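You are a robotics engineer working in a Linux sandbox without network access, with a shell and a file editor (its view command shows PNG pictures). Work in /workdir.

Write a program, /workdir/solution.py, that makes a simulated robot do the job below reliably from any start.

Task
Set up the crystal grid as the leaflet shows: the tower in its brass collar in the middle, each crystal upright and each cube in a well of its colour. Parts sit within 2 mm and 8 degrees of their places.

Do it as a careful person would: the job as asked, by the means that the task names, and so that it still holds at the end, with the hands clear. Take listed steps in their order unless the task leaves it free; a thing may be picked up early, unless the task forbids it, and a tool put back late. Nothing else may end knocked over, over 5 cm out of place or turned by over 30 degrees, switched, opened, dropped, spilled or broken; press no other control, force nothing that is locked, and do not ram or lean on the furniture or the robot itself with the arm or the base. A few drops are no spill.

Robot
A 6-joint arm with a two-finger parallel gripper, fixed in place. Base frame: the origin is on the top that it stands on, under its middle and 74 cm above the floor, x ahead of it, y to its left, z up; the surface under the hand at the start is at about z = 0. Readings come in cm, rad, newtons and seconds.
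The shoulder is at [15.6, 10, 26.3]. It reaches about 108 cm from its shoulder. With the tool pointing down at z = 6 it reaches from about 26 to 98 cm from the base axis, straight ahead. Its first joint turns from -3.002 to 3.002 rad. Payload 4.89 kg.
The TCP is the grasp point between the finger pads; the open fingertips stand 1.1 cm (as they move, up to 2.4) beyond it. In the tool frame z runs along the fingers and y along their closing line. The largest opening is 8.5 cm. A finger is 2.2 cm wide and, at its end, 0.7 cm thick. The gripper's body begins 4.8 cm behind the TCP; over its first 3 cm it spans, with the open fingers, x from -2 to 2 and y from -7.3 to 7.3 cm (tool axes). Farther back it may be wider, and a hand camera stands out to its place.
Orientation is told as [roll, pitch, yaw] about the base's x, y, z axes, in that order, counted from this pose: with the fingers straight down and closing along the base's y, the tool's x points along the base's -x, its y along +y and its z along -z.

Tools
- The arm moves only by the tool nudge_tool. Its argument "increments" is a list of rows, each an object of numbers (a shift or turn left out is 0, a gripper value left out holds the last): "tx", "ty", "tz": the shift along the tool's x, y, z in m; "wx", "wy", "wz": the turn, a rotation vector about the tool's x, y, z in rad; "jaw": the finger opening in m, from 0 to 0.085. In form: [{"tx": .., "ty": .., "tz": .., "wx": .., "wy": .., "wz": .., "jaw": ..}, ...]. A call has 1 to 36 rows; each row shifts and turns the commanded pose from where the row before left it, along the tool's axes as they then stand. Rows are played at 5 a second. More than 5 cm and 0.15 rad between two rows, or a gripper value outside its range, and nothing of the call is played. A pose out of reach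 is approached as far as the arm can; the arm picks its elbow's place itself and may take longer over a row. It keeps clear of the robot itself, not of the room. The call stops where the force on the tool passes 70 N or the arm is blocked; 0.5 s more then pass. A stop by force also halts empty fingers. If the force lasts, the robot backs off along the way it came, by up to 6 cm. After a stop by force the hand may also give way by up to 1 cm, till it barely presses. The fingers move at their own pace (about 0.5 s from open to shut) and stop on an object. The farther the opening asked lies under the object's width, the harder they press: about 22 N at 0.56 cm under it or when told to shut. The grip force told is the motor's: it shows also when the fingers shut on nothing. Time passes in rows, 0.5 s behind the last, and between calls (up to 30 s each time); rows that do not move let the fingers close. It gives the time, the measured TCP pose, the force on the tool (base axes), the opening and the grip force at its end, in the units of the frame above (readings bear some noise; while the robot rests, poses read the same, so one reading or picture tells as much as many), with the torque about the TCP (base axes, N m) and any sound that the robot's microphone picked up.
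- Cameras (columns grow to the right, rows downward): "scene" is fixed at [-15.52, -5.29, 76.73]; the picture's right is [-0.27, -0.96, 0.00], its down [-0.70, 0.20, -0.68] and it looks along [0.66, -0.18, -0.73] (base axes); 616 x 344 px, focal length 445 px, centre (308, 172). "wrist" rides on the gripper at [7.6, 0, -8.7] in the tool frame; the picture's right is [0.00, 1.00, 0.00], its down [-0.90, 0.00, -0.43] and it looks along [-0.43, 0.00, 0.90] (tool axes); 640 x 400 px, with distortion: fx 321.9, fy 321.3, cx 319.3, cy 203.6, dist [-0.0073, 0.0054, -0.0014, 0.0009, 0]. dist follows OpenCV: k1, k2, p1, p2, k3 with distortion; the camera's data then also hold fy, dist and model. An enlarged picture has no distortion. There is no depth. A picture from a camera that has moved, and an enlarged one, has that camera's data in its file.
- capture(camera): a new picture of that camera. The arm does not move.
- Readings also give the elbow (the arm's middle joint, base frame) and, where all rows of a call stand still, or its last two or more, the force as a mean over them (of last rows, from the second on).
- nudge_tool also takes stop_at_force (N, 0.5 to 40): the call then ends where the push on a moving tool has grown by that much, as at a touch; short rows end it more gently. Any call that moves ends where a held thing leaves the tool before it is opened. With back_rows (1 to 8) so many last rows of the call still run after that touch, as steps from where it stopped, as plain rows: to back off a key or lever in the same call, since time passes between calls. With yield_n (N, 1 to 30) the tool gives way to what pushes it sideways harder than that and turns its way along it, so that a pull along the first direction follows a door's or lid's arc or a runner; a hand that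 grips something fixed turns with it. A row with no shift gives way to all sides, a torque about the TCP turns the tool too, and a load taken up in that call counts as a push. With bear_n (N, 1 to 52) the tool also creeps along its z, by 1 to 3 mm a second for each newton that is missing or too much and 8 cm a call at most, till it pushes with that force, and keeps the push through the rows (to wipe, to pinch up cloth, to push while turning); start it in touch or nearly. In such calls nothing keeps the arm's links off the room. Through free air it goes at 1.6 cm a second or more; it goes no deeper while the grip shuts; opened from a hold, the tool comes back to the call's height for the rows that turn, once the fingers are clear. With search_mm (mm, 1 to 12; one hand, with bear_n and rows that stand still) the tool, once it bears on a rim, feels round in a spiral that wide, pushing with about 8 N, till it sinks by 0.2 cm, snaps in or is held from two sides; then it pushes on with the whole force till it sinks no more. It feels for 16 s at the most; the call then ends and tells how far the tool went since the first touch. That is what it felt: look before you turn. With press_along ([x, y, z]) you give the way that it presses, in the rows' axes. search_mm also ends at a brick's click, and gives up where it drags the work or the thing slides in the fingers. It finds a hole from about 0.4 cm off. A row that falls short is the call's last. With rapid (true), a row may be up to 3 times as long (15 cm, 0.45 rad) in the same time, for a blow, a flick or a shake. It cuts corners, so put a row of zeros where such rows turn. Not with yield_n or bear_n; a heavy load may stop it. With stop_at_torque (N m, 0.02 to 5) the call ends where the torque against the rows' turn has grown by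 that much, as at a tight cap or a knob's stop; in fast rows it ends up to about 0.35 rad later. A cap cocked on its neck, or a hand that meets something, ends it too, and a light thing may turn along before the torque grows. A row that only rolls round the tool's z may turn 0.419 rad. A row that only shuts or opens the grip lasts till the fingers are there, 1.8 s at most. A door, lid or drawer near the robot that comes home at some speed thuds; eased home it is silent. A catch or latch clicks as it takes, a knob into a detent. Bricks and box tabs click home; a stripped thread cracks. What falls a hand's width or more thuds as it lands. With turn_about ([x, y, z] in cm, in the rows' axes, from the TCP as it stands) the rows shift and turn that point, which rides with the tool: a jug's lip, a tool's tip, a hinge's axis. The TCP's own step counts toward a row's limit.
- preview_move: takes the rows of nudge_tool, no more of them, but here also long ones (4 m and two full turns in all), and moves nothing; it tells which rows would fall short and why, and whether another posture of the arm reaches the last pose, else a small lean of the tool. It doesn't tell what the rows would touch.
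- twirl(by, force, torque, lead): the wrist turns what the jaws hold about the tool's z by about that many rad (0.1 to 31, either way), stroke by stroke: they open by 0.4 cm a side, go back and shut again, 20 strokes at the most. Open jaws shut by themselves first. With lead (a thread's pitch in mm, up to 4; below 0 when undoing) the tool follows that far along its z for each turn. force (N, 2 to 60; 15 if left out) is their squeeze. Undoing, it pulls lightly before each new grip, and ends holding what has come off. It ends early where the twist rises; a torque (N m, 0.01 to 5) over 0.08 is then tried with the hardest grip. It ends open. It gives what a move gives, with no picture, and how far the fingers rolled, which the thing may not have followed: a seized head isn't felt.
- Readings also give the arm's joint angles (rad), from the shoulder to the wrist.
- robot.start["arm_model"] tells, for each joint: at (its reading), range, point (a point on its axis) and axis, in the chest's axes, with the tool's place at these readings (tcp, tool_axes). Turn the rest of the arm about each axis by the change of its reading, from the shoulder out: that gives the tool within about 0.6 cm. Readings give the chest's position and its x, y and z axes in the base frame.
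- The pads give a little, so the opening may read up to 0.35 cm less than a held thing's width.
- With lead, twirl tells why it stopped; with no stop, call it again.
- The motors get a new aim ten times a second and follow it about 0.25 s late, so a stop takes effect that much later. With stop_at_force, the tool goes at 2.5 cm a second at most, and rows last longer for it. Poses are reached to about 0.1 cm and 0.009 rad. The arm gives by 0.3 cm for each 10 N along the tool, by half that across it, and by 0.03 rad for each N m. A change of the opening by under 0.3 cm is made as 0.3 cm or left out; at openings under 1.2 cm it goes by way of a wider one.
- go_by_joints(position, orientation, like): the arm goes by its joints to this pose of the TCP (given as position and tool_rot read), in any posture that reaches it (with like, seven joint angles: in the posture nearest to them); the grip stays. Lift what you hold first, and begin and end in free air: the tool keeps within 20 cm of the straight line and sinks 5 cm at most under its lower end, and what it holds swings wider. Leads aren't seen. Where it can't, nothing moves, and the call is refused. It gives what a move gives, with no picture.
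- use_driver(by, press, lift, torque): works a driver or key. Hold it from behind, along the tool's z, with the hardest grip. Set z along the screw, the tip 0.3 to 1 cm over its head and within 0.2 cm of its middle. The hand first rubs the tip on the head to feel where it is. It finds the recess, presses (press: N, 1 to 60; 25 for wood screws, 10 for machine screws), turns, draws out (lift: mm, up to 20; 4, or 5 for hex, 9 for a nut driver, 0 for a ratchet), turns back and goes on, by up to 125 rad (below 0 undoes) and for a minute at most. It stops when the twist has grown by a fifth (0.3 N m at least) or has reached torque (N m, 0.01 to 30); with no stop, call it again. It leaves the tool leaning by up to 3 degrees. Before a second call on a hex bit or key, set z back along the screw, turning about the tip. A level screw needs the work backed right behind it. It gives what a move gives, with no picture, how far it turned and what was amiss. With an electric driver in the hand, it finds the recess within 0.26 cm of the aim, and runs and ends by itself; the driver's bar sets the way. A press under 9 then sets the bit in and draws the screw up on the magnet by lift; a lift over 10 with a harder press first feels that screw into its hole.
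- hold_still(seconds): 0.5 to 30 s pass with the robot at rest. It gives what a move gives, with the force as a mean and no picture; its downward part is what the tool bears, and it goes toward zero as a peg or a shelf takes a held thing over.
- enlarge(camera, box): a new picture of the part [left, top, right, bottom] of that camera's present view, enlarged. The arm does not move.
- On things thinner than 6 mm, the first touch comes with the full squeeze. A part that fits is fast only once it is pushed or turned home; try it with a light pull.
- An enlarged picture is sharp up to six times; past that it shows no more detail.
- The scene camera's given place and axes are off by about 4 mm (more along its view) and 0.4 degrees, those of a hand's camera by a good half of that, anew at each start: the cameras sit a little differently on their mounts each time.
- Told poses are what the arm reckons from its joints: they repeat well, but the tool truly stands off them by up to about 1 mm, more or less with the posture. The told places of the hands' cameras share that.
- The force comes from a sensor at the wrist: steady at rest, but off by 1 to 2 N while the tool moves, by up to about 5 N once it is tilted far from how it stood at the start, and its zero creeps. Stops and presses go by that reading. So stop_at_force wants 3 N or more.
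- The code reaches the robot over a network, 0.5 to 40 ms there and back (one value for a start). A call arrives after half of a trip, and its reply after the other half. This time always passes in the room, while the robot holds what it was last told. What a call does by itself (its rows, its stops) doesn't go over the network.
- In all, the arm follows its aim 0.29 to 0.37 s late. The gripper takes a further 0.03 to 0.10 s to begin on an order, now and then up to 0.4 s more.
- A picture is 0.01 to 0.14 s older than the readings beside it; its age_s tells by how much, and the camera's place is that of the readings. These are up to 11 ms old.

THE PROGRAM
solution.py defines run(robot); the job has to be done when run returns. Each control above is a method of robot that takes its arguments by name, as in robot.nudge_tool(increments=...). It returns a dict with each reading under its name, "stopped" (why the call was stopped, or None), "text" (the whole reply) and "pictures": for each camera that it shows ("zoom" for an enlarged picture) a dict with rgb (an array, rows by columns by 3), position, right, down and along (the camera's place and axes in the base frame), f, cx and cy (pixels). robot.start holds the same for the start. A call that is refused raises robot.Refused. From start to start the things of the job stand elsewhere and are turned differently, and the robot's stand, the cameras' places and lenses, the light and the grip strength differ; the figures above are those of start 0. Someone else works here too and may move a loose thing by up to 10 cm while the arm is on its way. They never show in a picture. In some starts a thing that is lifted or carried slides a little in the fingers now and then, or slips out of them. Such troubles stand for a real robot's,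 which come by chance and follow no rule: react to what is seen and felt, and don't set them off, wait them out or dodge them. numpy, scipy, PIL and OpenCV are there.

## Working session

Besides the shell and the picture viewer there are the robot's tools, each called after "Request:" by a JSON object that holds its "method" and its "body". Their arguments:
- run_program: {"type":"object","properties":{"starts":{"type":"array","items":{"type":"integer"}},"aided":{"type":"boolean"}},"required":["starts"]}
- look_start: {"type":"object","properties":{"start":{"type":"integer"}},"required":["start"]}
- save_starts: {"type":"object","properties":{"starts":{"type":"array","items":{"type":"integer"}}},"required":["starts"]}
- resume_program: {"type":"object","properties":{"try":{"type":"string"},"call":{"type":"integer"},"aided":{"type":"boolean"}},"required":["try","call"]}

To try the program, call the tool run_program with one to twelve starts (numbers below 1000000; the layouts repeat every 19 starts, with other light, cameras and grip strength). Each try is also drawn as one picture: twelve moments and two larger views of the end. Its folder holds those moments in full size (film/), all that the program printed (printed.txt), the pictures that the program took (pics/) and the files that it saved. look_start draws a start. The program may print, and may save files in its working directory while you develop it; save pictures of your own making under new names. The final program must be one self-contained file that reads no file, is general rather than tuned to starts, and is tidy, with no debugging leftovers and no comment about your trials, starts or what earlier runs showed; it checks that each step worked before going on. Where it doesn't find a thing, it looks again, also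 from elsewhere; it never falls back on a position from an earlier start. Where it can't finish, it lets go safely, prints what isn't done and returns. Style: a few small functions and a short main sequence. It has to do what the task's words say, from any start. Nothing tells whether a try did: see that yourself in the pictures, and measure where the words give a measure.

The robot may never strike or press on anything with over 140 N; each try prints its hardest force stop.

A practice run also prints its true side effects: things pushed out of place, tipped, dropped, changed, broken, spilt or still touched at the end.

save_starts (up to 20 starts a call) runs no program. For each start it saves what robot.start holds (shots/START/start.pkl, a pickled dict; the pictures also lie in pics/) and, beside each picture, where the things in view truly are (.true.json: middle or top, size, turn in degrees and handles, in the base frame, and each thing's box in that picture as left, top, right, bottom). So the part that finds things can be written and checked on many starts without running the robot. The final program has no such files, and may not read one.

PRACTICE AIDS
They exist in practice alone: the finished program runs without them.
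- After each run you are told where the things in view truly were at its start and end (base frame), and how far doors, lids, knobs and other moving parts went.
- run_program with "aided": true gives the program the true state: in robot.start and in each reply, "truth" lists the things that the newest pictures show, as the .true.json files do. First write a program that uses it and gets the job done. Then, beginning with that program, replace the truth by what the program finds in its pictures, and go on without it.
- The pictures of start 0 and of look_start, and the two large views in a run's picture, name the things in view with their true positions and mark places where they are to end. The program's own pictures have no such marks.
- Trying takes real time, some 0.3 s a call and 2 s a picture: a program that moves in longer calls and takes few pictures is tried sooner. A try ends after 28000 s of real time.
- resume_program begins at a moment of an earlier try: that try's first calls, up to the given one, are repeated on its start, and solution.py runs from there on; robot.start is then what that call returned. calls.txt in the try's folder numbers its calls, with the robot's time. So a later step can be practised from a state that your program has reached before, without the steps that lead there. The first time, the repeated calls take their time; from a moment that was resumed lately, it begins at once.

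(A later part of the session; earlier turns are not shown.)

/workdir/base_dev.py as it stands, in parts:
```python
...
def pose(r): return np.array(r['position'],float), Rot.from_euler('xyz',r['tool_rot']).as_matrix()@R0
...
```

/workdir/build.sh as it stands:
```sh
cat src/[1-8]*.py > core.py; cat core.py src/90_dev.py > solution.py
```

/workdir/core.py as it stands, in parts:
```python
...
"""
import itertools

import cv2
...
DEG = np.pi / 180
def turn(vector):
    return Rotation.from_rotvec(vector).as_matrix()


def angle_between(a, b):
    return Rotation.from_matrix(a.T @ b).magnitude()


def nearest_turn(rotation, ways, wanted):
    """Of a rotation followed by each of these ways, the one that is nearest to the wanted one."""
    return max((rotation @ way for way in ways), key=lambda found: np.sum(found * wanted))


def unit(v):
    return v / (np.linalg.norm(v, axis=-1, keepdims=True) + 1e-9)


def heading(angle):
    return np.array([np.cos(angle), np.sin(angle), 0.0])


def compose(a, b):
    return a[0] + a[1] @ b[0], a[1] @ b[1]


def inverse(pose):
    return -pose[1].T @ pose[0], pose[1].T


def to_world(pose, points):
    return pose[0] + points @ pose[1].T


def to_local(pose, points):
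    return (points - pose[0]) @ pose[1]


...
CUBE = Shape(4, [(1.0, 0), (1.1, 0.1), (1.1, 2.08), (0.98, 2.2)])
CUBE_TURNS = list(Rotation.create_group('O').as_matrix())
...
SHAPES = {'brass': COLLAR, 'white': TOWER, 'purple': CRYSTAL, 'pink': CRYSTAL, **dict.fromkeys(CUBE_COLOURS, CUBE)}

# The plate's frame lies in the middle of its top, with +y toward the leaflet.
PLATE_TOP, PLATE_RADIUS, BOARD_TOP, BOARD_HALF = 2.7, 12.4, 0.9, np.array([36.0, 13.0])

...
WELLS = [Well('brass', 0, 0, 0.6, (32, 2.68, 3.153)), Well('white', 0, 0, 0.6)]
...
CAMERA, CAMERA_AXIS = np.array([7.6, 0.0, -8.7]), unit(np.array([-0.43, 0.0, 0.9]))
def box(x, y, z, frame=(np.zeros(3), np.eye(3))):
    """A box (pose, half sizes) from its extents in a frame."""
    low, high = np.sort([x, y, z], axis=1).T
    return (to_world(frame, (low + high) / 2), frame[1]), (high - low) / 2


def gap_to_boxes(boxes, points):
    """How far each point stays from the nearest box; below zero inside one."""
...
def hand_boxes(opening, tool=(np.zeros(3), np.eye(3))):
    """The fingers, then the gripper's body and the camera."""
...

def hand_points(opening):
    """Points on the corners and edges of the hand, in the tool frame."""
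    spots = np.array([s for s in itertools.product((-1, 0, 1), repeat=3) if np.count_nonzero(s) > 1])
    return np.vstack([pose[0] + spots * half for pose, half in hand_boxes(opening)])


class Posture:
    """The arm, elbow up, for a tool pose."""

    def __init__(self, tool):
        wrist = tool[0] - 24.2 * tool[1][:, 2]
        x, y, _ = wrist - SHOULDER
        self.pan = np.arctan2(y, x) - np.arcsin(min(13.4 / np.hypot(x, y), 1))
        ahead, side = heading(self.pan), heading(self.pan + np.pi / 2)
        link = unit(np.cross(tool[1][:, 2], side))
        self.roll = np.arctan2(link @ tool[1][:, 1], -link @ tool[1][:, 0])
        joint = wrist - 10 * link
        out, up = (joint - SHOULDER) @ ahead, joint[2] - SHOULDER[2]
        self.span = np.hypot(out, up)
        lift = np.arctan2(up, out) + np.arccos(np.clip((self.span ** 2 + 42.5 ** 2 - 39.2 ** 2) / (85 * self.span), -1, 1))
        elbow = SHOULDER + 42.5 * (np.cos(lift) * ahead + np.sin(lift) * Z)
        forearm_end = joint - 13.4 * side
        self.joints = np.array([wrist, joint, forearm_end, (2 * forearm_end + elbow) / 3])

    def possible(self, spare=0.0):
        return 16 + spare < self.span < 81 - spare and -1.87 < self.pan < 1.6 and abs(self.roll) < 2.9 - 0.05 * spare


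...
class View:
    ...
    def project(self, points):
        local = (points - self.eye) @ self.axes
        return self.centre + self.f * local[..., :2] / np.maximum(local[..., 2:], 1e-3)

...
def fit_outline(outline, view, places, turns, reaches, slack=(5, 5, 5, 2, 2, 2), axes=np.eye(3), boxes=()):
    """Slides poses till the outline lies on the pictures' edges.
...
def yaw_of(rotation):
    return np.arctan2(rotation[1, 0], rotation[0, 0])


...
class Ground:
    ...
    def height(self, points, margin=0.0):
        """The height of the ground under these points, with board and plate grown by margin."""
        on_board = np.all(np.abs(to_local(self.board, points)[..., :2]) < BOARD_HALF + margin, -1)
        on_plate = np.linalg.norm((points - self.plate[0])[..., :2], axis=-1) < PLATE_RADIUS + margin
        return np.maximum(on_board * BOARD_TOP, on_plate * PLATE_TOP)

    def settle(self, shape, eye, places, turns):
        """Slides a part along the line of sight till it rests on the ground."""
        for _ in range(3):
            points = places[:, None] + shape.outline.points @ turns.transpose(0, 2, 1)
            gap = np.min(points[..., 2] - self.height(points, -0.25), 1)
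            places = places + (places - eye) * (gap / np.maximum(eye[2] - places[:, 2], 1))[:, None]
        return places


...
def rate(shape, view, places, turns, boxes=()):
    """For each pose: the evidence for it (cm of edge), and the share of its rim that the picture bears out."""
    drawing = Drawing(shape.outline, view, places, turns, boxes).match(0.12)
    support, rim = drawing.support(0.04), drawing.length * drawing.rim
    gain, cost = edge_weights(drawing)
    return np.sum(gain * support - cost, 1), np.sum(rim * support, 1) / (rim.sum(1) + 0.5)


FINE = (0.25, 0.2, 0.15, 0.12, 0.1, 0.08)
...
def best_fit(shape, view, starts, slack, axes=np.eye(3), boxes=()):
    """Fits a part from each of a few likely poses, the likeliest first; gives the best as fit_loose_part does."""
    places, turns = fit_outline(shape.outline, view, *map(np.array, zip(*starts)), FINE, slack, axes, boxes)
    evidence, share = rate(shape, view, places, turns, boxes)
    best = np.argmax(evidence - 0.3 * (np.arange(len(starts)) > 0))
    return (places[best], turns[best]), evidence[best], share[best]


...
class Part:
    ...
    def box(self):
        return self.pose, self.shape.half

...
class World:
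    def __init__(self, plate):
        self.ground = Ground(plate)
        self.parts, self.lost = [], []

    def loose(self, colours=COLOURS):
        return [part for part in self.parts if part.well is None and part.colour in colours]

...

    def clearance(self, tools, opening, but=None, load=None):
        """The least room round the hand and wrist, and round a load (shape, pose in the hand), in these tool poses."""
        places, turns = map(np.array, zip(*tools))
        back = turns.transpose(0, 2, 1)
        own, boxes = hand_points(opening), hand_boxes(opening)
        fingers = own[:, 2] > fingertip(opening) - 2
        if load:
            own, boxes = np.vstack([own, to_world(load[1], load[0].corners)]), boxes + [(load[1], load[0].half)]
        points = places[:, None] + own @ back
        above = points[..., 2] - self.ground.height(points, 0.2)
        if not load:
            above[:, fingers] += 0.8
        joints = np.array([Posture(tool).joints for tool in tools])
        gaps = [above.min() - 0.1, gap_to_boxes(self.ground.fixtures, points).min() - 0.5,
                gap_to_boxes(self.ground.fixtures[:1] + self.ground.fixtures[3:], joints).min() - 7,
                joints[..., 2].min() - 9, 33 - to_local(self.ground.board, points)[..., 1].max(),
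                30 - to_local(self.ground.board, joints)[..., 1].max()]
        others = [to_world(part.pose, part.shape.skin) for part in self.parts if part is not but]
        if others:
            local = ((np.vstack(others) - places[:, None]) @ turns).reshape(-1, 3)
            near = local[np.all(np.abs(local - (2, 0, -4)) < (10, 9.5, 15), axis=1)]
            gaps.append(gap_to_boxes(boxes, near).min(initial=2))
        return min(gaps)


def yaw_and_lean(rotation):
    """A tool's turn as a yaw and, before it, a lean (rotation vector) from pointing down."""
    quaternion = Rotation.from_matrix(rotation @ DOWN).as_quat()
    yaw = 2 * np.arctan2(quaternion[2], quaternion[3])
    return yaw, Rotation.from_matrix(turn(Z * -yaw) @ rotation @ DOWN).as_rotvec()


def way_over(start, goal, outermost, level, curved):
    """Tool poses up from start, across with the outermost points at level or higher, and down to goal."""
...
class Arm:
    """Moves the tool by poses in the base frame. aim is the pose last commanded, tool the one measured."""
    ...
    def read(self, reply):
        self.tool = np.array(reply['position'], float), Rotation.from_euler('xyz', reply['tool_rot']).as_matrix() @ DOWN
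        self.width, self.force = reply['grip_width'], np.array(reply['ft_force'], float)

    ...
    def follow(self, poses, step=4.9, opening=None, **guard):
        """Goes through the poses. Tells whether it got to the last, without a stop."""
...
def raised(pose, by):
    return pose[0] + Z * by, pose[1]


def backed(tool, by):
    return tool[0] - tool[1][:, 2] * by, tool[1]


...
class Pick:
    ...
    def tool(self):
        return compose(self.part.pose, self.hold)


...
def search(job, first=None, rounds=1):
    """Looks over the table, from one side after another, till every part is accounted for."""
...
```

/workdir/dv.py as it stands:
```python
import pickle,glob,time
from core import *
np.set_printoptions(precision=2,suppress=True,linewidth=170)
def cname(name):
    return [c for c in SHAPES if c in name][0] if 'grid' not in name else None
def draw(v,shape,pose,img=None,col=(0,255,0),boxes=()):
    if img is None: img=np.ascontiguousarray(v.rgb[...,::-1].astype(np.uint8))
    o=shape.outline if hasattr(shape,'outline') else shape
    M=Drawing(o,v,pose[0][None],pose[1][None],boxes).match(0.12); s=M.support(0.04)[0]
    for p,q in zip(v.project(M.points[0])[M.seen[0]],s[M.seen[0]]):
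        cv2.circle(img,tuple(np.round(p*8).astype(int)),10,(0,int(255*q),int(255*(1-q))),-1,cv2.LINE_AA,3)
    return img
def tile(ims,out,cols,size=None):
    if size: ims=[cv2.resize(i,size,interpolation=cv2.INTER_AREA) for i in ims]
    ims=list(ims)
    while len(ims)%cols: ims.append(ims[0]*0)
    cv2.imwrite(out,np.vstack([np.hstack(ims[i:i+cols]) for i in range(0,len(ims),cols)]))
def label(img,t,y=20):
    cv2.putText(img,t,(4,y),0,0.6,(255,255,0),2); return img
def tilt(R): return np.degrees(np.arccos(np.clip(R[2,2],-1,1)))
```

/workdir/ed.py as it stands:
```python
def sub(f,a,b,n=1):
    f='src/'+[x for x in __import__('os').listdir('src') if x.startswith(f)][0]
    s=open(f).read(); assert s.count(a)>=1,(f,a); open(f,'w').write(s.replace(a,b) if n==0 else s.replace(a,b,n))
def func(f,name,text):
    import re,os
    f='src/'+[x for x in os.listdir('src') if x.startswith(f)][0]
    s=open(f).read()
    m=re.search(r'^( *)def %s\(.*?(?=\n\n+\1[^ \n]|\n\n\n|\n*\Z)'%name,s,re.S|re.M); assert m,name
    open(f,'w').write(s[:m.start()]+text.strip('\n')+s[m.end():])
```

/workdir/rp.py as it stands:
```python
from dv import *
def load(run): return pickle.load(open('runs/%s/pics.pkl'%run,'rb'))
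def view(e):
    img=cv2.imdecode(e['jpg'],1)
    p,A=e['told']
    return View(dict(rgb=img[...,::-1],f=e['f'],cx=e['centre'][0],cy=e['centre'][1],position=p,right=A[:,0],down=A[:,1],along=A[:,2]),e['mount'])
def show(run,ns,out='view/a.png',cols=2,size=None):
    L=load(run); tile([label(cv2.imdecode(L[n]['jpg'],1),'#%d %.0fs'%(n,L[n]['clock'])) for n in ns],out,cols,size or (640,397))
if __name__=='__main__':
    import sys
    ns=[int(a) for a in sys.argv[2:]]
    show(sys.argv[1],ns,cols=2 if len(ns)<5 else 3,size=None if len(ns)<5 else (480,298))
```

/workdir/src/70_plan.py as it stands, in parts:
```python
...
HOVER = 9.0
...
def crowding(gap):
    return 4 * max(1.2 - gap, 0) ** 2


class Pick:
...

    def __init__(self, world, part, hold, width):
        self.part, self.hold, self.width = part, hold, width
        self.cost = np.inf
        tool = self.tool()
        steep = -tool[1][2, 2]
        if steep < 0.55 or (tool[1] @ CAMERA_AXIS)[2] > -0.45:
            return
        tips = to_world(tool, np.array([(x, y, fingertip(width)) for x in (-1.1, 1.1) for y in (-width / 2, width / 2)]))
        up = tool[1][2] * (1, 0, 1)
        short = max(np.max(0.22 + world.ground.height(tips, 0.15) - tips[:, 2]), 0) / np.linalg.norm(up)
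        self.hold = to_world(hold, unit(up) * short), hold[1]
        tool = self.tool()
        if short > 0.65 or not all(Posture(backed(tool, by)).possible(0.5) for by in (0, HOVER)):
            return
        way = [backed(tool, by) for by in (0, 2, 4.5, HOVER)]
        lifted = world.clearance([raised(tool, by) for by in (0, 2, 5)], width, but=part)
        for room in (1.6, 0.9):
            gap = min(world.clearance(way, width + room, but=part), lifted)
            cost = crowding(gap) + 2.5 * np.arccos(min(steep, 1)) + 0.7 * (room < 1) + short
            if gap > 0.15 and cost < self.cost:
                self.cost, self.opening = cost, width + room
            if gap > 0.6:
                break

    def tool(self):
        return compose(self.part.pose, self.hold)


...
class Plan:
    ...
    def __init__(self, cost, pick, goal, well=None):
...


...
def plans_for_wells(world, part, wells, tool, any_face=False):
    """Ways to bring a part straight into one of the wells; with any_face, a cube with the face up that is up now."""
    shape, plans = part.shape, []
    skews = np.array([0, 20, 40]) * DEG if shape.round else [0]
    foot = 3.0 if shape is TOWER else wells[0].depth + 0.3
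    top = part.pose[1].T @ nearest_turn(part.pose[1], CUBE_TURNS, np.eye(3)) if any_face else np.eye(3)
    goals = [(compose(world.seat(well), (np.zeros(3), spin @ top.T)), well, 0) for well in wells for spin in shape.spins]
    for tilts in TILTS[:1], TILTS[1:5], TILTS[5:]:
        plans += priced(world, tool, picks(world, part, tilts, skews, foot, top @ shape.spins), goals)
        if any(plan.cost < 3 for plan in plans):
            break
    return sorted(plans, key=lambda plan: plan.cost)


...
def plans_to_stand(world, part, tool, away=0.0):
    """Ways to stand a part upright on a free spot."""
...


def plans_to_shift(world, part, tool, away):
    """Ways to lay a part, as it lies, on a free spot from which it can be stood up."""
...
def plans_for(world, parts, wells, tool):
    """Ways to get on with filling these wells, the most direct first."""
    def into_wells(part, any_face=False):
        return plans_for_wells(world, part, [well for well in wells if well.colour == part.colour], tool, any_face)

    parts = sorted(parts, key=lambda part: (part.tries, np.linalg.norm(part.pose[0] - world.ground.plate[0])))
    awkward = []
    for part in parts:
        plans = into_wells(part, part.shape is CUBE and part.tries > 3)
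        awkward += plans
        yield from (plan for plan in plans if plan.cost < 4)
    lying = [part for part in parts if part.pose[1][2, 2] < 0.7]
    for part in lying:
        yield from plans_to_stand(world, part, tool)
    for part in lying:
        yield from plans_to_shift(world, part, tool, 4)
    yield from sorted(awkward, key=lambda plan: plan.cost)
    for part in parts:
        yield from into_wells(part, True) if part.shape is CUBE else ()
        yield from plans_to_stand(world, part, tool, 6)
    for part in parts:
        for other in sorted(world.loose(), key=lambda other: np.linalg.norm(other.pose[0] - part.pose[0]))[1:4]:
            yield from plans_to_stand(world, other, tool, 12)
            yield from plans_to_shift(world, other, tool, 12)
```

```bash
cd /workdir && sed -n '1,3p' runs/008_start1/calls.txt | cut -c1-200; grep -n "" runs/008_start1/calls.txt | sed -n '82,104p' | cut -c1-160;  grep -n "" runs/008_start6/calls.txt | sed -n '46,56p' | cut -c1-160; grep -B3 -A3 "87.6" runs/008_start1/log.txt | cut -c1-150
```

```text
1 0.3 s preview_move
2 3.0 s nudge_tool
3 3.0 s enlarge
82:82 76.3 s nudge_tool
83:83 79.2 s nudge_tool
84:84 80.5 s nudge_tool
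85:85 80.5 s enlarge
86:86 80.5 s preview_move
87:87 82.4 s nudge_tool
88:88 82.4 s enlarge
89:89 84.1 s nudge_tool
90:90 84.1 s enlarge
91:91 85.3 s nudge_tool
92:92 87.6 s nudge_tool
93:93 88.9 s nudge_tool
94:94 90.2 s nudge_tool
95:95 91.3 s nudge_tool
96:96 91.3 s enlarge
97:97 91.4 s enlarge
98:98 91.6 s preview_move
99:99 91.6 s preview_move
100:100 93.5 s nudge_tool
101:101 93.5 s enlarge
102:102 93.7 s enlarge
103:103 95.3 s nudge_tool
104:104 98.2 s nudge_tool
46:46 43.3 s nudge_tool
47:47 44.4 s nudge_tool
48:48 45.5 s nudge_tool
49:49 45.5 s enlarge
50:50 47.0 s nudge_tool
51:51 49.3 s nudge_tool
52:52 50.4 s nudge_tool
53:53 51.5 s nudge_tool
54:54 51.6 s enlarge
55:55 53.0 s nudge_tool
56:56 55.5 s nudge_tool
  82.4    plate #37 True [-0.02 -0.02 -0.02] 0.000 sh 0.95
  84.1    hand #38 True [ 0.    0.01 -0.03] [-0.09  0.35  0.46] ev 5.6 sh 0.74 w 2.0
  84.1    plate #38 True [0.02 0.   0.03] 0.000 sh 0.94
  87.6    STOP stopped in row 9: the force on the tool changed by as much a [ 42.58 -33.98   6.02] F [ 0.   0.5 -1.1] w 2.0
  87.6    follow False {'stop_at_force': 8} err [-0.01 -0.01  0.64] F [-1.1  0.8 -0.7] w 2.0
  87.6   insert True
  91.3    seat #40 purple True [-0.02  0.01  0.07] [ 0.16 -0.15  1.65] ev 7.5 sh 0.86
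  91.3 PLAN pink [ 64.5  -38.24   3.36] y8 t0 well [ 54.6 -34.1   4.3] cost 0.1/0.0 pick [ 64.5  -38.24   4.49] y38 t0 place [ 54.56 -34.1    5.44] y3
  93.5    id #42 pink [ 64.5 -38.2   3.4] -> pink [ 64.63 -38.28   3.36] y8 t0 4.9:8/0.91
```

```bash
cd /workdir && cat core.py > solution.py && cat >> solution.py <<'E'

np.set_printoptions(precision=2, suppress=True, linewidth=200)
def run(robot):
    arm = Arm(robot); top = arm.tool; seat = top[0][2] - 1.4
    def rep(tag, r, t0):
        arm.read(r); arm.aim = arm.tool
        print(tag, 'h %.2f' % (arm.tool[0][2] - seat), (arm.tool[0] - top[0])[:2], 'rot %.1f' % (angle_between(arm.tool[1], top[1]) / DEG), 'F', arm.force, 'M', r['moment'], 't %.1f' % (r['clock'] - t0), (r['stopped'] or '')[:150])
    first = True
    for method in 'search', 'yield':
        for off in (0, 0), (0.15, 0), (-0.2, 0), (0, 0.2), (0.25, -0.25):
            arm.follow([raised(arm.aim, top[0][2] - arm.aim[0][2])]); start = top[0] + np.r_[off, 0], top[1]
            arm.follow([start, raised(start, -0.3)]); t0 = robot.hold_still(seconds=0.5)['clock']
            if method == 'search':
                r = robot.nudge_tool(increments=[{'tz': 0.0}] * 10, bear_n=8, search_mm=3)
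            else:
                r = robot.nudge_tool(increments=[{'tz': 0.0}] * 12, bear_n=6, yield_n=2)
            rep('%s %s' % (method, off), r, t0)
            if first or method == 'yield' and off == (0.15, 0): print(r['text'][:700]); first = False
            r = robot.enlarge(camera='wrist', box=[220, 200, 420, 325])
            print('    ', [(t['centre'], t['tilt'], np.round(t['centre'][2] - arm.tool[0][2], 2)) for t in r['truth'] if np.linalg.norm(np.array(t['centre']) - arm.tool[0]) < 3.5][:1], [t['centre'] for t in r['truth'] if 'plate' in t['name']])
E
```

```text
(no output)
```

Request:
{"method": "resume_program", "body": {"try": "008_start1", "call": 91, "aided": true}}

```text
start 1: the program ran to its end; ended at 160 s after 53 calls; force stops 0; side effects: grid point is still touched; picture: runs/009_start1/film.png
truly, at the start (base frame, cm): brass collar middle [19.5, -37.0, 1.7], turned -180.0 degrees; white quartz tower middle [77.5, -37.0, 5.1], turned -180.0 degrees; purple crystal point middle [33.1, -36.8, 3.4], turned 123.0 degrees; pink crystal point middle [23.0, -30.5, 3.4], turned -163.0 degrees; purple crystal point middle [85.7, -32.9, 2.5], turned -170.0 degrees; pink crystal point middle [64.6, -38.2, 3.4], turned 69.0 degrees; purple crystal point middle [64.6, -24.7, 3.4], turned 38.0 degrees; pink crystal point middle [8.9, -37.5, 1.0], turned -82.0 degrees; red stone cube middle [15.7, -26.3, 2.0], turned 84.0 degrees; orange stone cube middle [85.8, -23.9, 1.1], turned -83.0 degrees; yellow stone cube middle [72.0, -37.9, 2.0], turned -179.0 degrees; green stone cube middle [79.0, -24.2, 2.0], turned -167.0 degrees; teal stone cube middle [29.9, -21.5, 2.0], turned 21.0 degrees; blue stone cube middle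 [24.7, -37.7, 2.0], turned 67.0 degrees; crystal grid leaflet middle [48.5, -58.0, 13.3], turned -180.0 degrees
truly, at the end (base frame, cm): brass collar middle [48.6, -34.1, 2.9], turned -120.0 degrees; white quartz tower middle [48.6, -34.1, 6.3], turned 179.0 degrees; purple crystal point middle [42.9, -34.2, 5.2], turned 122.0 degrees; pink crystal point middle [23.0, -30.5, 3.4], turned -163.0 degrees; purple crystal point middle [85.7, -32.9, 2.5], turned -170.0 degrees; pink crystal point middle [64.6, -38.2, 3.4], turned 69.0 degrees; purple crystal point middle [64.6, -24.7, 3.4], turned 38.0 degrees; red stone cube middle [15.7, -26.3, 2.0], turned 84.0 degrees; orange stone cube middle [85.8, -23.9, 1.1], turned -83.0 degrees; yellow stone cube middle [72.0, -37.9, 2.0], turned -179.0 degrees; green stone cube middle [79.0, -24.2, 2.0], turned -167.0 degrees; teal stone cube middle [29.9, -21.5, 2.0], turned 21.0 degrees; crystal grid plate middle [48.5, -34.0, 1.8], turned -180.0 degrees; crystal grid board middle [48.5, -34.0, 0.5], turned -180.0 degrees; crystal grid leaflet middle [48.5, -58.0, 13.3], turned -180.0 degrees
es; the commanded pose is now the measured one
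     [([42.5, -34.0, 4.3], 0, np.float64(-1.1))] [[48.5, -34.0, 1.8]]
search (0.15, 0) h -0.05 [-0.02  0.04] rot 0.2 F [ 0.3 -0.1  1.2] M [0.03, 0.04, 0.01] t 5.3 stopped in row 10: it sank and bears again, or is held from two sides; the commanded pose is now the measured one
     [([42.6, -34.0, 4.3], 0, np.float64(-1.09))] [[48.5, -34.0, 1.8]]
search (-0.2, 0) h -0.05 [-0.08  0.01] rot 0.3 F [ 0.2 -0.3  1.2] M [0.01, -0.02, 0.02] t 4.1 stopped in row 10: it sank and bears again, or is held from two sides; the commanded pose is now the measured one
     [([42.5, -34.0, 4.3], 0, np.float64(-1.09))] [[48.5, -34.0, 1.8]]
search (0, 0.2) h -0.04 [-0.04  0.06] rot 0.6 F [0.5 0.  1. ] M [0.0, 0.11, 0.0] t 3.1 stopped in row 10: it sank and bears again, or is held from two sides; the commanded pose is now the measured one
     [([42.5, -34.0, 4.3], 1, np.float64(-1.1))] [[48.5, -34.0, 1.8]]
search (0.25, -0.25) h -0.05 [-0.03  0.03] rot 0.4 F [0.1 0.2 1. ] M [-0.03, 0.0, 0.02] t 6.3 stopped in row 10: it sank and bears again, or is held from two sides; the commanded pose is now the measured one
     [([42.6, -34.0, 4.3], 0, np.float64(-1.09))] [[48.5, -34.0, 1.8]]
yield (0, 0) h -0.05 [-0.02  0.07] rot 0.2 F [-0.7  1.1  4.7] M [0.0, 0.01, 0.01] t 3.1 
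     [([42.5, -34.0, 4.3], 0, np.float64(-1.09))] [[48.5, -34.0, 1.8]]
yield (0.15, 0) h 0.66 [ 0.06 -0.02] rot 0.7 F [-2.   0.9  4.8] M [-0.04, 0.09, -0.01] t 3.1 
clock: 138.0
position: [42.67, -34.02, 6.1]
tool_rot: [-0.009, -0.021, -2.58]
ft_force: [-2.0, 0.9, 4.8]
mean force: [-1.48, 0.39, 4.47]
moment: [-0.04, 0.09, -0.01]
grip_width: 2.0
grip_force: 25.5
joint angles: [-1.009, 0.463, 0.0, 2.155, 2.609, 1.592, 1.571]
elbow: [16.7, -15.7, 64.3]
joints allow a turn about the tool's z of: [1.396, -4.538]
chest position: [0.0, -0.01, 26.28]
chest axes: [[1.0, 0.0, 0.0001], [0.0, 1.0, -0.0001], [-0.0001, 0.0001, 1.0]]
     [([42.6, -34.0, 5.0], 1, np.float64(-1.1))] [[48.5, -34.0, 1.8]]
yield (-0.2, 0) h -0.05 [-0.06 -0.01] rot 0.1 F [0.1 1.2 5.6] M [0.02, 0.07, 0.01] t 3.1 
     [([42.5, -34.0, 4.3], 0, np.float64(-1.09))] [[48.5, -34.0, 1.8]]
yield (0, 0.2) h 0.33 [-0.05  0.08] rot 0.6 F [ 0.1 -3.2  1. ] M [0.01, 0.04, 0.0] t 3.1 
     [([42.5, -33.9, 4.6], 0, np.float64(-1.17))] [[48.5, -34.0, 1.8]]
yield (0.25, -0.25) h 0.88 [ 0.27 -0.17] rot 0.3 F [-0.3  0.   3.2] M [0.06, -0.03, 0.01] t 3.1 
     [([42.9, -34.2, 5.2], 1, np.float64(-1.12))] [[48.5, -34.0, 1.8]]
```

```bash
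cd /workdir && python - <<'E'
from ed import *
sub('10',"import itertools\n","import functools\nimport itertools\n")
sub('10',"""# The plate's frame lies in the middle of its top, with +y toward the leaflet.
""","""# The plate's frame lies in the middle of its top, with +y toward the leaflet. ROOM is the free space over the table.
ROOM = np.array([-60.0, -120.0]), np.array([62.0, 34.5])
""")
sub('15',"def hand_points(opening):","@functools.lru_cache(64)\ndef hand_points(opening):")
sub('15',"""

class Posture:""","""

def are_tips(points):
    return points[:, 2] > points[:, 2].max() - 2


class Posture:""")
func('50','clearance','''
    def clearance(self, tools, opening, but=None, load=None):
        """The least room round the hand and wrist, and round a load (shape, pose in the hand), in these tool poses.

        Empty fingertips may come close to the ground."""
        places, turns = map(np.array, zip(*tools))
        own, boxes = hand_points(opening), hand_boxes(opening)
        if load:
            own, boxes = np.vstack([own, to_world(load[1], load[0].corners)]), boxes + [(load[1], load[0].half)]
        points = places[:, None] + own @ turns.transpose(0, 2, 1)
        above = points[..., 2] - self.ground.height(points, 0.2) - 0.12
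        if not load:
            above[(above > 0) & are_tips(own)] += 1.2
        joints = np.array([Posture(tool).joints for tool in tools])
        gaps = [above.min(), gap_to_boxes(self.ground.fixtures, points).min() - 0.5, self.ground.gap_to_walls(points),
                gap_to_boxes(self.ground.fixtures[:1] + self.ground.fixtures[3:], joints).min() - 7,
                joints[..., 2].min() - 9, self.ground.gap_to_walls(joints) - 7.5]
        others = [to_world(part.pose, part.shape.skin) for part in self.parts if part is not but]
        if others:
            local = ((np.vstack(others) - places[:, None]) @ turns).reshape(-1, 3)
            near = local[np.all(np.abs(local - (2, 0, -4)) < (10, 9.5, 15), axis=1)]
            gaps.append(gap_to_boxes(boxes, near).min(initial=2))
        return min(gaps)

    def is_free(self, well, but):
        """Whether no loose part lies in or over a well."""
        seat, shape = self.seat(well), SHAPES[well.colour]
        return all(gap_to_boxes([(seat, shape.half)], to_world(part.pose, part.shape.skin)).min() > 0.15
                   for part in self.loose() if part is not but)

    def on_plate(self, part):
        return self.ground.height(part.pose[0], 0.5) == PLATE_TOP
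''')
sub('50',"self.parts, self.lost = [], []","self.parts, self.lost = [], []\n        self.bumps = []")
sub('40',"    def settle(self","""    def gap_to_walls(self, points):
        local = to_local(self.board, points)[..., :2]
        return min(np.min(local - ROOM[0]), np.min(ROOM[1] - local))

    def settle(self""")
s=open('src/70_plan.py').read()
a=s.index("    def __init__(self, world, part, hold, width):"); b=s.index("    def tool(self):")
s=s[:a]+'''    def __init__(self, world, part, hold, width):
        self.part, self.hold, self.width, self.cost = part, hold, width, np.inf
        first = self.tool()
        steep, up = -first[1][2, 2], first[1][2] * (1, 0, 1)
        if steep < 0.55 or (first[1] @ CAMERA_AXIS)[2] > -0.45:
            return
        if any(np.linalg.norm(first[0] - bump[0]) < 3 and angle_between(first[1], bump[1]) < 0.35 for bump in world.bumps):
            return
        for room in 1.6, 0.9:
            tips = to_world(first, np.vstack([hand_points(w)[are_tips(hand_points(w))] for w in (width, width + room)]))
            short = max(np.max(0.22 + world.ground.height(tips, 0.25) - tips[:, 2]), 0) / np.linalg.norm(up)
            tool = to_world(first, unit(up) * short), first[1]
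            if short > 0.7 or not all(Posture(backed(tool, by)).possible(0.5) for by in (0, HOVER)):
                continue
            gap = min(world.clearance([backed(tool, by) for by in (0, 2, 4.5, HOVER)], width + room, but=part),
                      world.clearance([raised(tool, by) for by in (0, 2, 5)], width, but=part))
            cost = crowding(gap) + 2.5 * np.arccos(min(steep, 1)) + 0.7 * (room < 1) + short
            if gap > 0.15 and cost < self.cost:
                self.cost, self.opening, self.hold = cost, width + room, compose(inverse(part.pose), tool)
            if gap > 0.6:
                break

'''+s[b:]
open('src/70_plan.py','w').write(s)
sub('70',"for well in wells for spin in shape.spins]","for well in wells\n             if world.is_free(well, part) for spin in shape.spins]")
sub('70',"key=lambda part: (part.tries, np.linalg.norm(","key=lambda part: (part.tries - 3 * world.on_plate(part), np.linalg.norm(")
sub('70',"""    for part in parts:
        for other in sorted(world.loose(), key=lambda other: np.linalg.norm(other.pose[0] - part.pose[0]))[1:4]:
            yield from plans_to_stand(world, other, tool, 12)
            yield from plans_to_shift(world, other, tool, 12)
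""","""    for other in world.loose():
        if other.tries < 4 and (world.on_plate(other) or any(0 < np.linalg.norm(other.pose[0] - p.pose[0]) < 9 for p in parts)):
            yield from plans_to_stand(world, other, tool, 12)
            yield from plans_to_shift(world, other, tool, 12)
""")
E
sh build.sh; python t_plan.py
```

```text
start11 2s ['purple SPOT 4.9 t35/55', 'green 2.6 t11/24']
start2 4s ['white SPOT 1.9 t0/0', 'white SPOT 4.1 t55/35', 'red SPOT 4.6 t12/12', 'red SPOT 4.8 t35/55']
start6 5s ['purple 2.9 t12/12', 'pink 2.8 t12/12', 'teal 2.9 t24/24', 'orange SPOT 3.6 t12/12', 'orange SPOT 4.6 t35/55', 'blue SPOT 3.0 t0/0', 'blue SPOT 5.4 t35/55', 'yellow SPOT 2.4 t0/0', 'yellow SPOT 4.5 t45/45']
start0 1s []
start1 2s ['pink SPOT 2.5 t0/0', 'pink SPOT 4.7 t35/55']
start10 3s ['pink SPOT 2.1 t0/0', 'pink SPOT 5.5 t35/55']
start12 2s ['blue SPOT 2.6 t23/35']
start14 2s ['purple SPOT 2.6 t0/0', 'purple SPOT 5.4 t35/55']
start17 3s ['red SPOT 2.8 t0/0', 'red SPOT 5.5 t35/55', 'green SPOT 2.6 t0/0', 'green SPOT 5.2 t35/55']
start4 1s []
start5 3s ['purple SPOT 4.7 t55/35', 'pink SPOT 4.5 t20/20', 'pink SPOT 4.8 t35/55', 'teal 3.3 t20/35']
start8 2s ['purple SPOT 4.6 t55/35']
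```

```bash
cd /workdir && cat > t_seat.py <<'E'
from rp import *
import re,sys
def judge(shape,zoom,seat,boxes):
    fitA=best_fit(shape,zoom,[(seat[0],turn(Z*yaw)@seat[1]) for yaw in (0,-0.04,0.04)],(0.012,0.012,0.008,0.004,0.004,0.03),boxes=boxes)
    leans=[turn(heading(a)*lean) for lean in (0.2,0.4) for a in yaw_of(seat[1])+np.arange(shape.sides)*2*np.pi/shape.sides]
    starts=[(seat[0]+Z*up,seat[1]) for up in (0.3,0.6,0.9)]
    foot=seat[0]-Z*shape.height/2
    starts+=[(foot+Z*(shape.width/2*np.linalg.norm(R[2,:2]))+R@(seat[0]-foot),R@seat[1]) for R in leans]
    P,T=fit_outline(shape.outline,zoom,*map(np.array,zip(*starts)),FINE,(0.05,0.05,0.05,0.03,0.03,0.1),boxes=boxes)
    ev,sh=rate(shape,zoom,P,T,boxes)
    off=(np.linalg.norm(P-seat[0],axis=1)>0.2)|(T[:,2,2]<np.cos(0.12)) if shape is not CUBE else (np.linalg.norm(P-seat[0],axis=1)>0.2)|(np.abs(T[:,2]).max(1)<np.cos(0.12))
    return fitA, ev[off].max(initial=-9)
res=[]
for run in sys.argv[1:]:
    L=load(run)
    for l in open('runs/%s/log.txt'%run):
        m=re.search(r'seat #(\d+) (\w+) (True|False)',l)
        if not m: continue
        e=L[int(m[1])]; v=view(e); W=World(e['plate'])
        for c,p,w in e['parts']:
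            q=Part(c,p); q.well=None if w is None else WELLS[w]; W.parts.append(q)
        part=min([p for p in W.parts if p.well and p.colour==m[2]],key=lambda p:np.linalg.norm(v.project(p.pose[0])-v.size/2)); well=part.well; shape=part.shape
        seat=W.seat(well)
        if shape is CUBE: seat=seat[0],nearest_turn(seat[1],CUBE_TURNS,part.pose[1])
        sunk=box((-4,4),(-4,4),(-3,-0.03),compose(W.ground.plate,well.pose))
        boxes=W.ground.fixtures+hand_boxes(e['width'],e['tool'])[:-3]+[p.box() for p in W.parts if p is not part]+[sunk]
        (pose,ev,sh),alt=judge(shape,v,seat,boxes)
        (_,ev2,sh2),alt2=judge(shape,v,raised(seat,-0.35),boxes)
        obl=np.degrees(np.arccos(unit(v.eye-seat[0])[2]))
        res.append((run,m[1],m[2],shape.height,ev,sh,alt,ev2,sh2,alt2,obl,np.linalg.norm(pose[0]-seat[0]),np.linalg.norm(v.eye-seat[0])))
pickle.dump(res,open('seat.pkl','wb'))
for h in (1.6,8.4,4.9,2.2):
    r=np.array([x[4:] for x in res if abs(x[3]-h)<0.01]); q=[0,2,10,50,90,100]
    print(h,len(r),'share',np.percentile(r[:,1],q),'margin',np.percentile(r[:,0]-r[:,2],q),'moved',np.percentile(r[:,7],q),'\n    raised: share',np.percentile(r[:,4],q),'margin',np.percentile(r[:,3]-r[:,5],q))
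for x in res:
    if x[5]<0.6 or x[4]-x[6]<-0.7: print(x[:3],np.array(x[4:]))
E
python t_seat.py 008_start{1,2,4,5,6,9,11,17}
```

```text
1.6 20 share [0.41 0.44 0.49 0.59 0.76 0.78] margin [-9.97 -8.59 -5.94 -1.88  1.87  4.19] moved [0.   0.   0.   0.01 0.02 0.02] 
    raised: share [0.27 0.27 0.35 0.45 0.55 0.69] margin [-19.33 -17.74 -14.67  -7.08  -5.48  -4.25]
8.4 18 share [0.43 0.5  0.69 0.82 0.89 0.91] margin [-4.09 -3.41 -1.46  0.94  2.35  2.38] moved [0.01 0.01 0.01 0.01 0.02 0.02] 
    raised: share [0.42 0.43 0.46 0.52 0.55 0.57] margin [-11.36 -11.32 -10.52  -9.12  -8.    -7.67]
4.9 108 share [0.38 0.4  0.54 0.73 0.85 0.88] margin [-4.74 -3.89 -3.08 -0.35  2.    4.74] moved [0.   0.   0.   0.01 0.01 0.01] 
    raised: share [0.25 0.29 0.35 0.49 0.59 0.64] margin [-7.68 -7.29 -6.34 -5.31 -4.49 -1.58]
2.2 97 share [0.32 0.41 0.59 0.73 0.87 0.89] margin [-4.86 -4.57 -3.26 -0.77  1.91  4.21] moved [0.   0.   0.   0.01 0.01 0.02] 
    raised: share [0.19 0.22 0.29 0.49 0.67 0.82] margin [-7.59 -7.42 -6.95 -5.09 -3.07 -1.25]
('008_start1', '25', 'brass') [11.62  0.64 21.59  2.76  0.39 22.09 20.93  0.02 21.22]
('008_start1', '90', 'pink') [ 3.17  0.61  6.23  0.89  0.5   6.45 22.01  0.01 20.26]
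('008_start1', '104', 'yellow') [ 4.73  0.69  7.35  2.1   0.48  7.54 20.64  0.01 21.42]
('008_start1', '111', 'blue') [ 4.19  0.73  6.73  2.54  0.57  6.88 20.07  0.   21.35]
('008_start1', '118', 'green') [ 5.37  0.82  7.4   4.24  0.61  7.73 20.16  0.01 21.29]
('008_start1', '132', 'orange') [ 5.28  0.7   6.49  1.45  0.49  7.63 20.23  0.01 21.54]
('008_start1', '134', 'brass') [ 3.94  0.52  7.37  1.56  0.37  7.51 27.42  0.01 29.94]
('008_start1', '138', 'purple') [ 4.15  0.6   8.04  1.7   0.49  8.23 33.11  0.01 30.12]
('008_start1', '139', 'pink') [ 3.42  0.59  6.82  0.96  0.45  6.92 22.61  0.01 27.33]
('008_start1', '140', 'purple') [ 4.99  0.71  6.24  1.67  0.48  6.46 17.78  0.01 26.48]
('008_start1', '141', 'pink') [ 3.16  0.51  6.72  1.47  0.45  7.35 28.04  0.01 28.59]
('008_start1', '143', 'orange') [ 3.43  0.43  6.48 -0.11  0.33  7.29 39.8   0.01 34.34]
('008_start1', '144', 'yellow') [ 3.92  0.68  8.27  2.07  0.25  8.35 29.39  0.01 30.28]
('008_start1', '145', 'green') [ 5.51  0.77  8.19  3.43  0.54  8.01 10.79  0.01 26.85]
('008_start1', '146', 'teal') [ 5.66  0.71  6.59  1.81  0.56  6.74 19.99  0.01 28.07]
('008_start1', '149', 'green') [ 5.1   0.79  5.88  5.42  0.82  7.11 19.8   0.01 28.01]
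('008_start2', '25', 'brass') [14.73  0.61 20.63  7.26  0.46 20.93 20.73  0.02 21.02]
('008_start2', '70', 'pink') [ 3.52  0.57  5.52  0.42  0.37  6.17 21.47  0.01 19.97]
('008_start2', '77', 'pink') [ 4.59  0.73  5.77  1.11  0.62  6.24 22.02  0.01 20.05]
('008_start2', '84', 'purple') [ 1.15  0.39  5.66  0.43  0.37  5.87 22.15  0.   19.96]
('008_start2', '115', 'yellow') [ 2.88  0.6   4.57  1.62  0.4   6.12 20.43  0.   20.96]
('008_start2', '169', 'brass') [ 6.2   0.61  8.6   1.89  0.43  8.97 27.22  0.01 29.55]
('008_start2', '170', 'white') [ 8.78  0.76 10.88  2.16  0.49 12.16 30.45  0.01 26.55]
('008_start2', '172', 'pink') [ 3.94  0.54  7.32  1.14  0.35  7.33 32.8   0.01 29.68]
('008_start2', '173', 'purple') [ 5.16  0.67  6.86  1.7   0.47  7.11 22.08  0.01 26.92]
('008_start2', '175', 'purple') [ 6.61  0.77  7.51  3.05  0.57  8.16 28.19  0.01 28.31]
('008_start2', '176', 'pink') [ 4.44  0.59  3.    0.19  0.35  7.22 36.27  0.01 30.94]
('008_start2', '179', 'yellow') [ 4.25  0.63  7.77  3.57  0.48  7.72 10.01  0.   26.5 ]
('008_start2', '181', 'teal') [ 5.28  0.6   3.39  0.86  0.3   8.26 35.78  0.01 32.17]
('008_start4', '27', 'brass') [ 8.25  0.49 10.41  6.75  0.44 20.84 20.17  0.02 21.63]
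('008_start4', '34', 'white') [ 3.66  0.72  7.75  0.9   0.54  9.9  21.98  0.01 20.42]
('008_start4', '59', 'purple') [ 4.86  0.67  5.87  1.05  0.44  7.21 22.39  0.01 20.52]
('008_start4', '81', 'purple') [ 4.5   0.71  5.9   0.89  0.41  6.72 21.94  0.01 20.44]
('008_start4', '89', 'teal') [ 3.92  0.62  7.4   1.77  0.5   7.64 20.84  0.01 21.43]
('008_start4', '98', 'green') [ 7.24  0.82  8.38  3.64  0.54  8.73 20.33  0.   28.23]
('008_start4', '105', 'orange') [ 4.53  0.81  5.86  1.33  0.57  6.11 20.8   0.01 21.51]
('008_start4', '131', 'brass') [ 6.04  0.49  7.38  1.55  0.52  7.91 27.5   0.01 30.12]
('008_start4', '132', 'white') [ 2.72  0.43  3.91  2.39  0.44 10.06 31.    0.01 27.21]
('008_start4', '139', 'red') [ 5.84  0.65  7.66  2.65  0.53  7.91 10.57  0.01 26.98]
('008_start4', '142', 'green') [ 3.43  0.42  5.21  1.    0.34  7.53 41.7   0.01 35.52]
('008_start4', '144', 'blue') [ 5.1   0.68  7.76  1.59  0.21  8.16 29.02  0.   30.33]
('008_start4', '146', 'brass') [ 7.28  0.53  6.37  0.41  0.27  8.16 27.13  0.   30.06]
('008_start5', '25', 'brass') [ 7.27  0.41 13.6   7.07  0.43 19.77 20.31  0.02 20.99]
('008_start5', '39', 'pink') [ 4.61  0.67  5.99  1.66  0.53  6.33 22.09  0.01 19.96]
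('008_start5', '46', 'purple') [ 6.02  0.79  7.11  2.86  0.6   7.39 22.3   0.01 19.84]
('008_start5', '53', 'purple') [ 3.88  0.57  6.4   1.84  0.51  6.69 22.43  0.01 19.91]
('008_start5', '73', 'purple') [ 5.47  0.74  6.61  1.66  0.52  6.8  22.72  0.01 19.96]
('008_start5', '107', 'teal') [ 1.2   0.46  4.17  2.34  0.55  3.63 16.24  0.   22.17]
('008_start5', '116', 'red') [ 2.97  0.59  7.84  1.86  0.52  8.15 21.41  0.01 20.94]
('008_start5', '125', 'yellow') [ 6.81  0.81  7.59  2.98  0.54  7.81 20.9   0.01 21.06]
('008_start5', '139', 'green') [ 2.81  0.63  7.37  2.24  0.45  7.61 21.48  0.   20.85]
('008_start5', '141', 'brass') [ 4.46  0.52  7.22  1.48  0.28  7.39 27.45  0.   29.5 ]
('008_start5', '142', 'white') [ 9.46  0.74 10.52  0.6   0.42 11.96 30.68  0.02 26.49]
('008_start5', '145', 'purple') [ 4.16  0.54  7.35  2.41  0.38  7.83 33.28  0.01 29.7 ]
('008_start5', '146', 'pink') [ 5.87  0.79  6.67  1.05  0.46  6.86 22.65  0.01 26.91]
('008_start5', '147', 'purple') [ 4.32  0.62  6.28  1.52  0.49  6.58 17.7   0.01 26.06]
('008_start5', '149', 'red') [ 4.77  0.76  5.57  3.22  0.46  8.36 41.87  0.01 34.88]
('008_start5', '151', 'yellow') [ 7.16  0.79  7.94  2.27  0.38  8.19 29.57  0.01 29.87]
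('008_start5', '152', 'green') [ 4.64  0.74  8.32  3.95  0.46  8.39 10.67  0.01 26.44]
('008_start5', '153', 'teal') [ 0.25  0.32  4.93  0.17  0.3   3.18 20.04  0.   27.64]
('008_start5', '156', 'brass') [ 4.92  0.5   6.48  2.9   0.44  8.7  27.35  0.01 29.46]
('008_start5', '157', 'teal') [ 0.78  0.32  4.93  0.97  0.35  3.55 35.74  0.   31.99]
('008_start5', '159', 'teal') [ 1.81  0.47  5.43  0.34  0.34  4.74 41.16  0.   34.54]
('008_start6', '68', 'purple') [ 4.79  0.68  5.66  0.47  0.43  6.56 22.11  0.01 19.83]
('008_start6', '78', 'pink') [ 4.09  0.65  6.74  1.55  0.53  6.86 21.3   0.01 19.68]
('008_start6', '92', 'pink') [ 3.13  0.49  5.72  1.63  0.56  5.11  9.38  0.01 20.05]
('008_start6', '99', 'teal') [ 6.85  0.81  8.49  5.07  0.71  8.48  3.81  0.01 21.53]
('008_start6', '106', 'red') [ 4.29  0.73  6.94  1.95  0.52  7.81 21.5   0.01 21.02]
('008_start6', '115', 'brass') [ 6.01  0.59  8.22  2.82  0.37  8.12 27.14  0.01 29.43]
('008_start6', '117', 'purple') [ 2.71  0.4   2.76  0.3   0.26  7.6  32.69  0.01 29.52]
('008_start6', '119', 'purple') [ 3.62  0.63  5.04  0.61  0.44  6.81 36.28  0.01 30.81]
('008_start6', '120', 'pink') [ 3.28  0.5   7.11  0.03  0.33  7.28 28.23  0.01 28.19]
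('008_start6', '121', 'purple') [ 3.44  0.6   6.38  1.37  0.49  6.69 17.52  0.01 26.05]
('008_start6', '122', 'pink') [ 1.96  0.38  6.7   0.16  0.29  6.87 21.89  0.01 26.77]
('008_start6', '124', 'green') [ 5.04  0.65  6.87  2.41  0.46  7.11 20.5   0.01 27.75]
('008_start6', '125', 'teal') [ 5.47  0.75  8.23  5.73  0.64  6.97  9.74  0.01 26.37]
('008_start6', '127', 'brass') [ 9.33  0.6   8.47  3.37  0.58  9.43 27.39  0.   29.6 ]
('008_start6', '130', 'pink') [ 5.14  0.66  6.3   0.06  0.34  7.39 31.1   0.01 29.12]
('008_start6', '131', 'purple') [ 5.97  0.76  6.73  1.36  0.37  7.11 20.    0.01 26.53]
('008_start6', '132', 'pink') [ 4.54  0.76  5.56  1.17  0.44  6.21 19.48  0.01 26.44]
('008_start6', '134', 'pink') [ 2.44  0.52  0.82 -0.2   0.42  5.38 37.3   0.01 31.34]
('008_start6', '135', 'red') [ 3.96  0.61  6.06  0.54  0.31  7.15 38.32  0.01 33.24]
('008_start6', '139', 'brass') [ 7.18  0.59  7.63  1.68  0.54  7.63 27.22  0.   29.46]
('008_start6', '142', 'pink') [ 5.64  0.74  6.38  1.5   0.47  6.87 22.63  0.01 26.92]
('008_start6', '147', 'red') [ 4.6   0.6   7.24  2.46  0.22  7.76 29.71  0.01 29.93]
('008_start9', '48', 'pink') [ 5.3   0.71  6.08  1.21  0.49  6.72 21.58  0.01 20.15]
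('008_start9', '90', 'teal') [ 3.87  0.62  6.51  3.49  0.67  5.99  8.43  0.01 21.32]
('008_start9', '97', 'blue') [ 4.42  0.65  7.21  4.37  0.66  8.65  2.62  0.02 21.6 ]
('008_start9', '106', 'brass') [ 4.79  0.59  7.72  0.98  0.35  8.06 27.35  0.01 29.94]
('008_start9', '108', 'purple') [ 4.01  0.55  7.21  1.45  0.37  7.76 30.67  0.01 29.35]
('008_start9', '111', 'pink') [ 3.47  0.52  6.9  -0.28  0.36  7.4  30.77  0.01 29.38]
('008_start9', '113', 'pink') [ 4.76  0.74  6.23  1.37  0.51  6.29 19.7   0.01 26.81]
('008_start9', '114', 'orange') [ 3.99  0.66  5.71  1.23  0.49  6.31 41.86  0.01 35.43]
('008_start9', '116', 'teal') [ 3.39  0.63  5.71  2.12  0.51  5.99  8.3   0.   26.66]
('008_start9', '117', 'blue') [ 4.95  0.66  6.37  1.57  0.44  6.95 24.87  0.01 29.09]
('008_start11', '25', 'brass') [16.91  0.72 21.42  7.56  0.46 22.05 20.98  0.02 20.91]
('008_start11', '39', 'purple') [ 5.25  0.68  6.43  1.77  0.53  7.34 21.83  0.01 19.92]
('008_start11', '71', 'purple') [ 5.5   0.67  6.41  1.85  0.53  6.59 22.04  0.01 19.92]
('008_start11', '94', 'orange') [ 3.51  0.63  4.86  1.37  0.41  5.69 21.11  0.01 21.01]
('008_start11', '101', 'teal') [ 5.48  0.65  6.53  1.94  0.58  7.67 21.02  0.01 21.04]
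('008_start11', '108', 'yellow') [ 3.92  0.64  5.38  1.46  0.43  5.65 20.51  0.01 20.97]
('008_start11', '155', 'brass') [ 7.35  0.51  5.57  4.58  0.53  8.83 27.09  0.   29.5 ]
('008_start11', '159', 'purple') [ 4.3   0.55  7.35  2.24  0.55  7.62 19.51  0.01 26.42]
('008_start11', '160', 'pink') [ 5.79  0.72  7.3   1.65  0.5   7.98 30.69  0.01 28.96]
('008_start11', '161', 'purple') [ 4.03  0.69  5.43  1.26  0.5   5.73 37.18  0.01 31.27]
('008_start11', '163', 'red') [ 3.87  0.68  5.76  2.42  0.43  5.86 24.62  0.01 28.67]
('008_start11', '166', 'green') [ 3.72  0.54  4.87  1.62  0.23  7.71 37.99  0.01 33.07]
('008_start17', '25', 'brass') [19.24  0.78 20.84  6.2   0.51 21.35 21.2   0.02 21.18]
('008_start17', '39', 'purple') [ 4.73  0.66  5.84  1.18  0.51  6.41 22.19  0.01 20.01]
('008_start17', '46', 'pink') [ 3.79  0.61  6.    0.97  0.47  6.22 21.87  0.01 19.97]
('008_start17', '62', 'purple') [ 2.29  0.46  3.08  0.54  0.4   6.46 22.09  0.01 20.  ]
('008_start17', '76', 'purple') [ 4.54  0.66  5.65  0.67  0.44  6.04 22.01  0.01 20.13]
('008_start17', '90', 'teal') [ 3.46  0.65  6.51  0.83  0.45  7.44 20.84  0.   21.04]
('008_start17', '97', 'yellow') [ 4.04  0.64  7.16  1.63  0.51  7.41 20.88  0.01 21.26]
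('008_start17', '106', 'blue') [ 5.31  0.71  6.26  1.67  0.58  6.96 21.06  0.01 21.22]
('008_start17', '150', 'green') [ 5.29  0.81  6.29  2.25  0.51  7.03 21.16  0.01 21.14]
('008_start17', '154', 'purple') [ 4.65  0.57  3.28  1.06  0.35  6.61 34.79  0.01 30.47]
('008_start17', '156', 'purple') [ 6.16  0.77  7.03  2.13  0.5   7.47 34.65  0.01 30.42]
('008_start17', '157', 'pink') [ 2.65  0.68  5.61  0.79  0.59  5.73 25.03  0.01 27.62]
('008_start17', '158', 'purple') [ 2.32  0.42  5.42  1.4   0.42  5.55 16.78  0.01 26.12]
('008_start17', '159', 'pink') [ 3.51  0.57  6.15  0.12  0.38  6.51 25.29  0.01 27.66]
('008_start17', '162', 'yellow') [ 3.33  0.49  7.29  1.49  0.19  7.56 32.51  0.01 31.04]
('008_start17', '163', 'green') [ 6.03  0.66  6.95  4.16  0.58  6.58 14.78  0.   27.07]
('008_start17', '164', 'teal') [ 2.87  0.56  4.27  3.16  0.53  4.67 15.22  0.   27.12]
```

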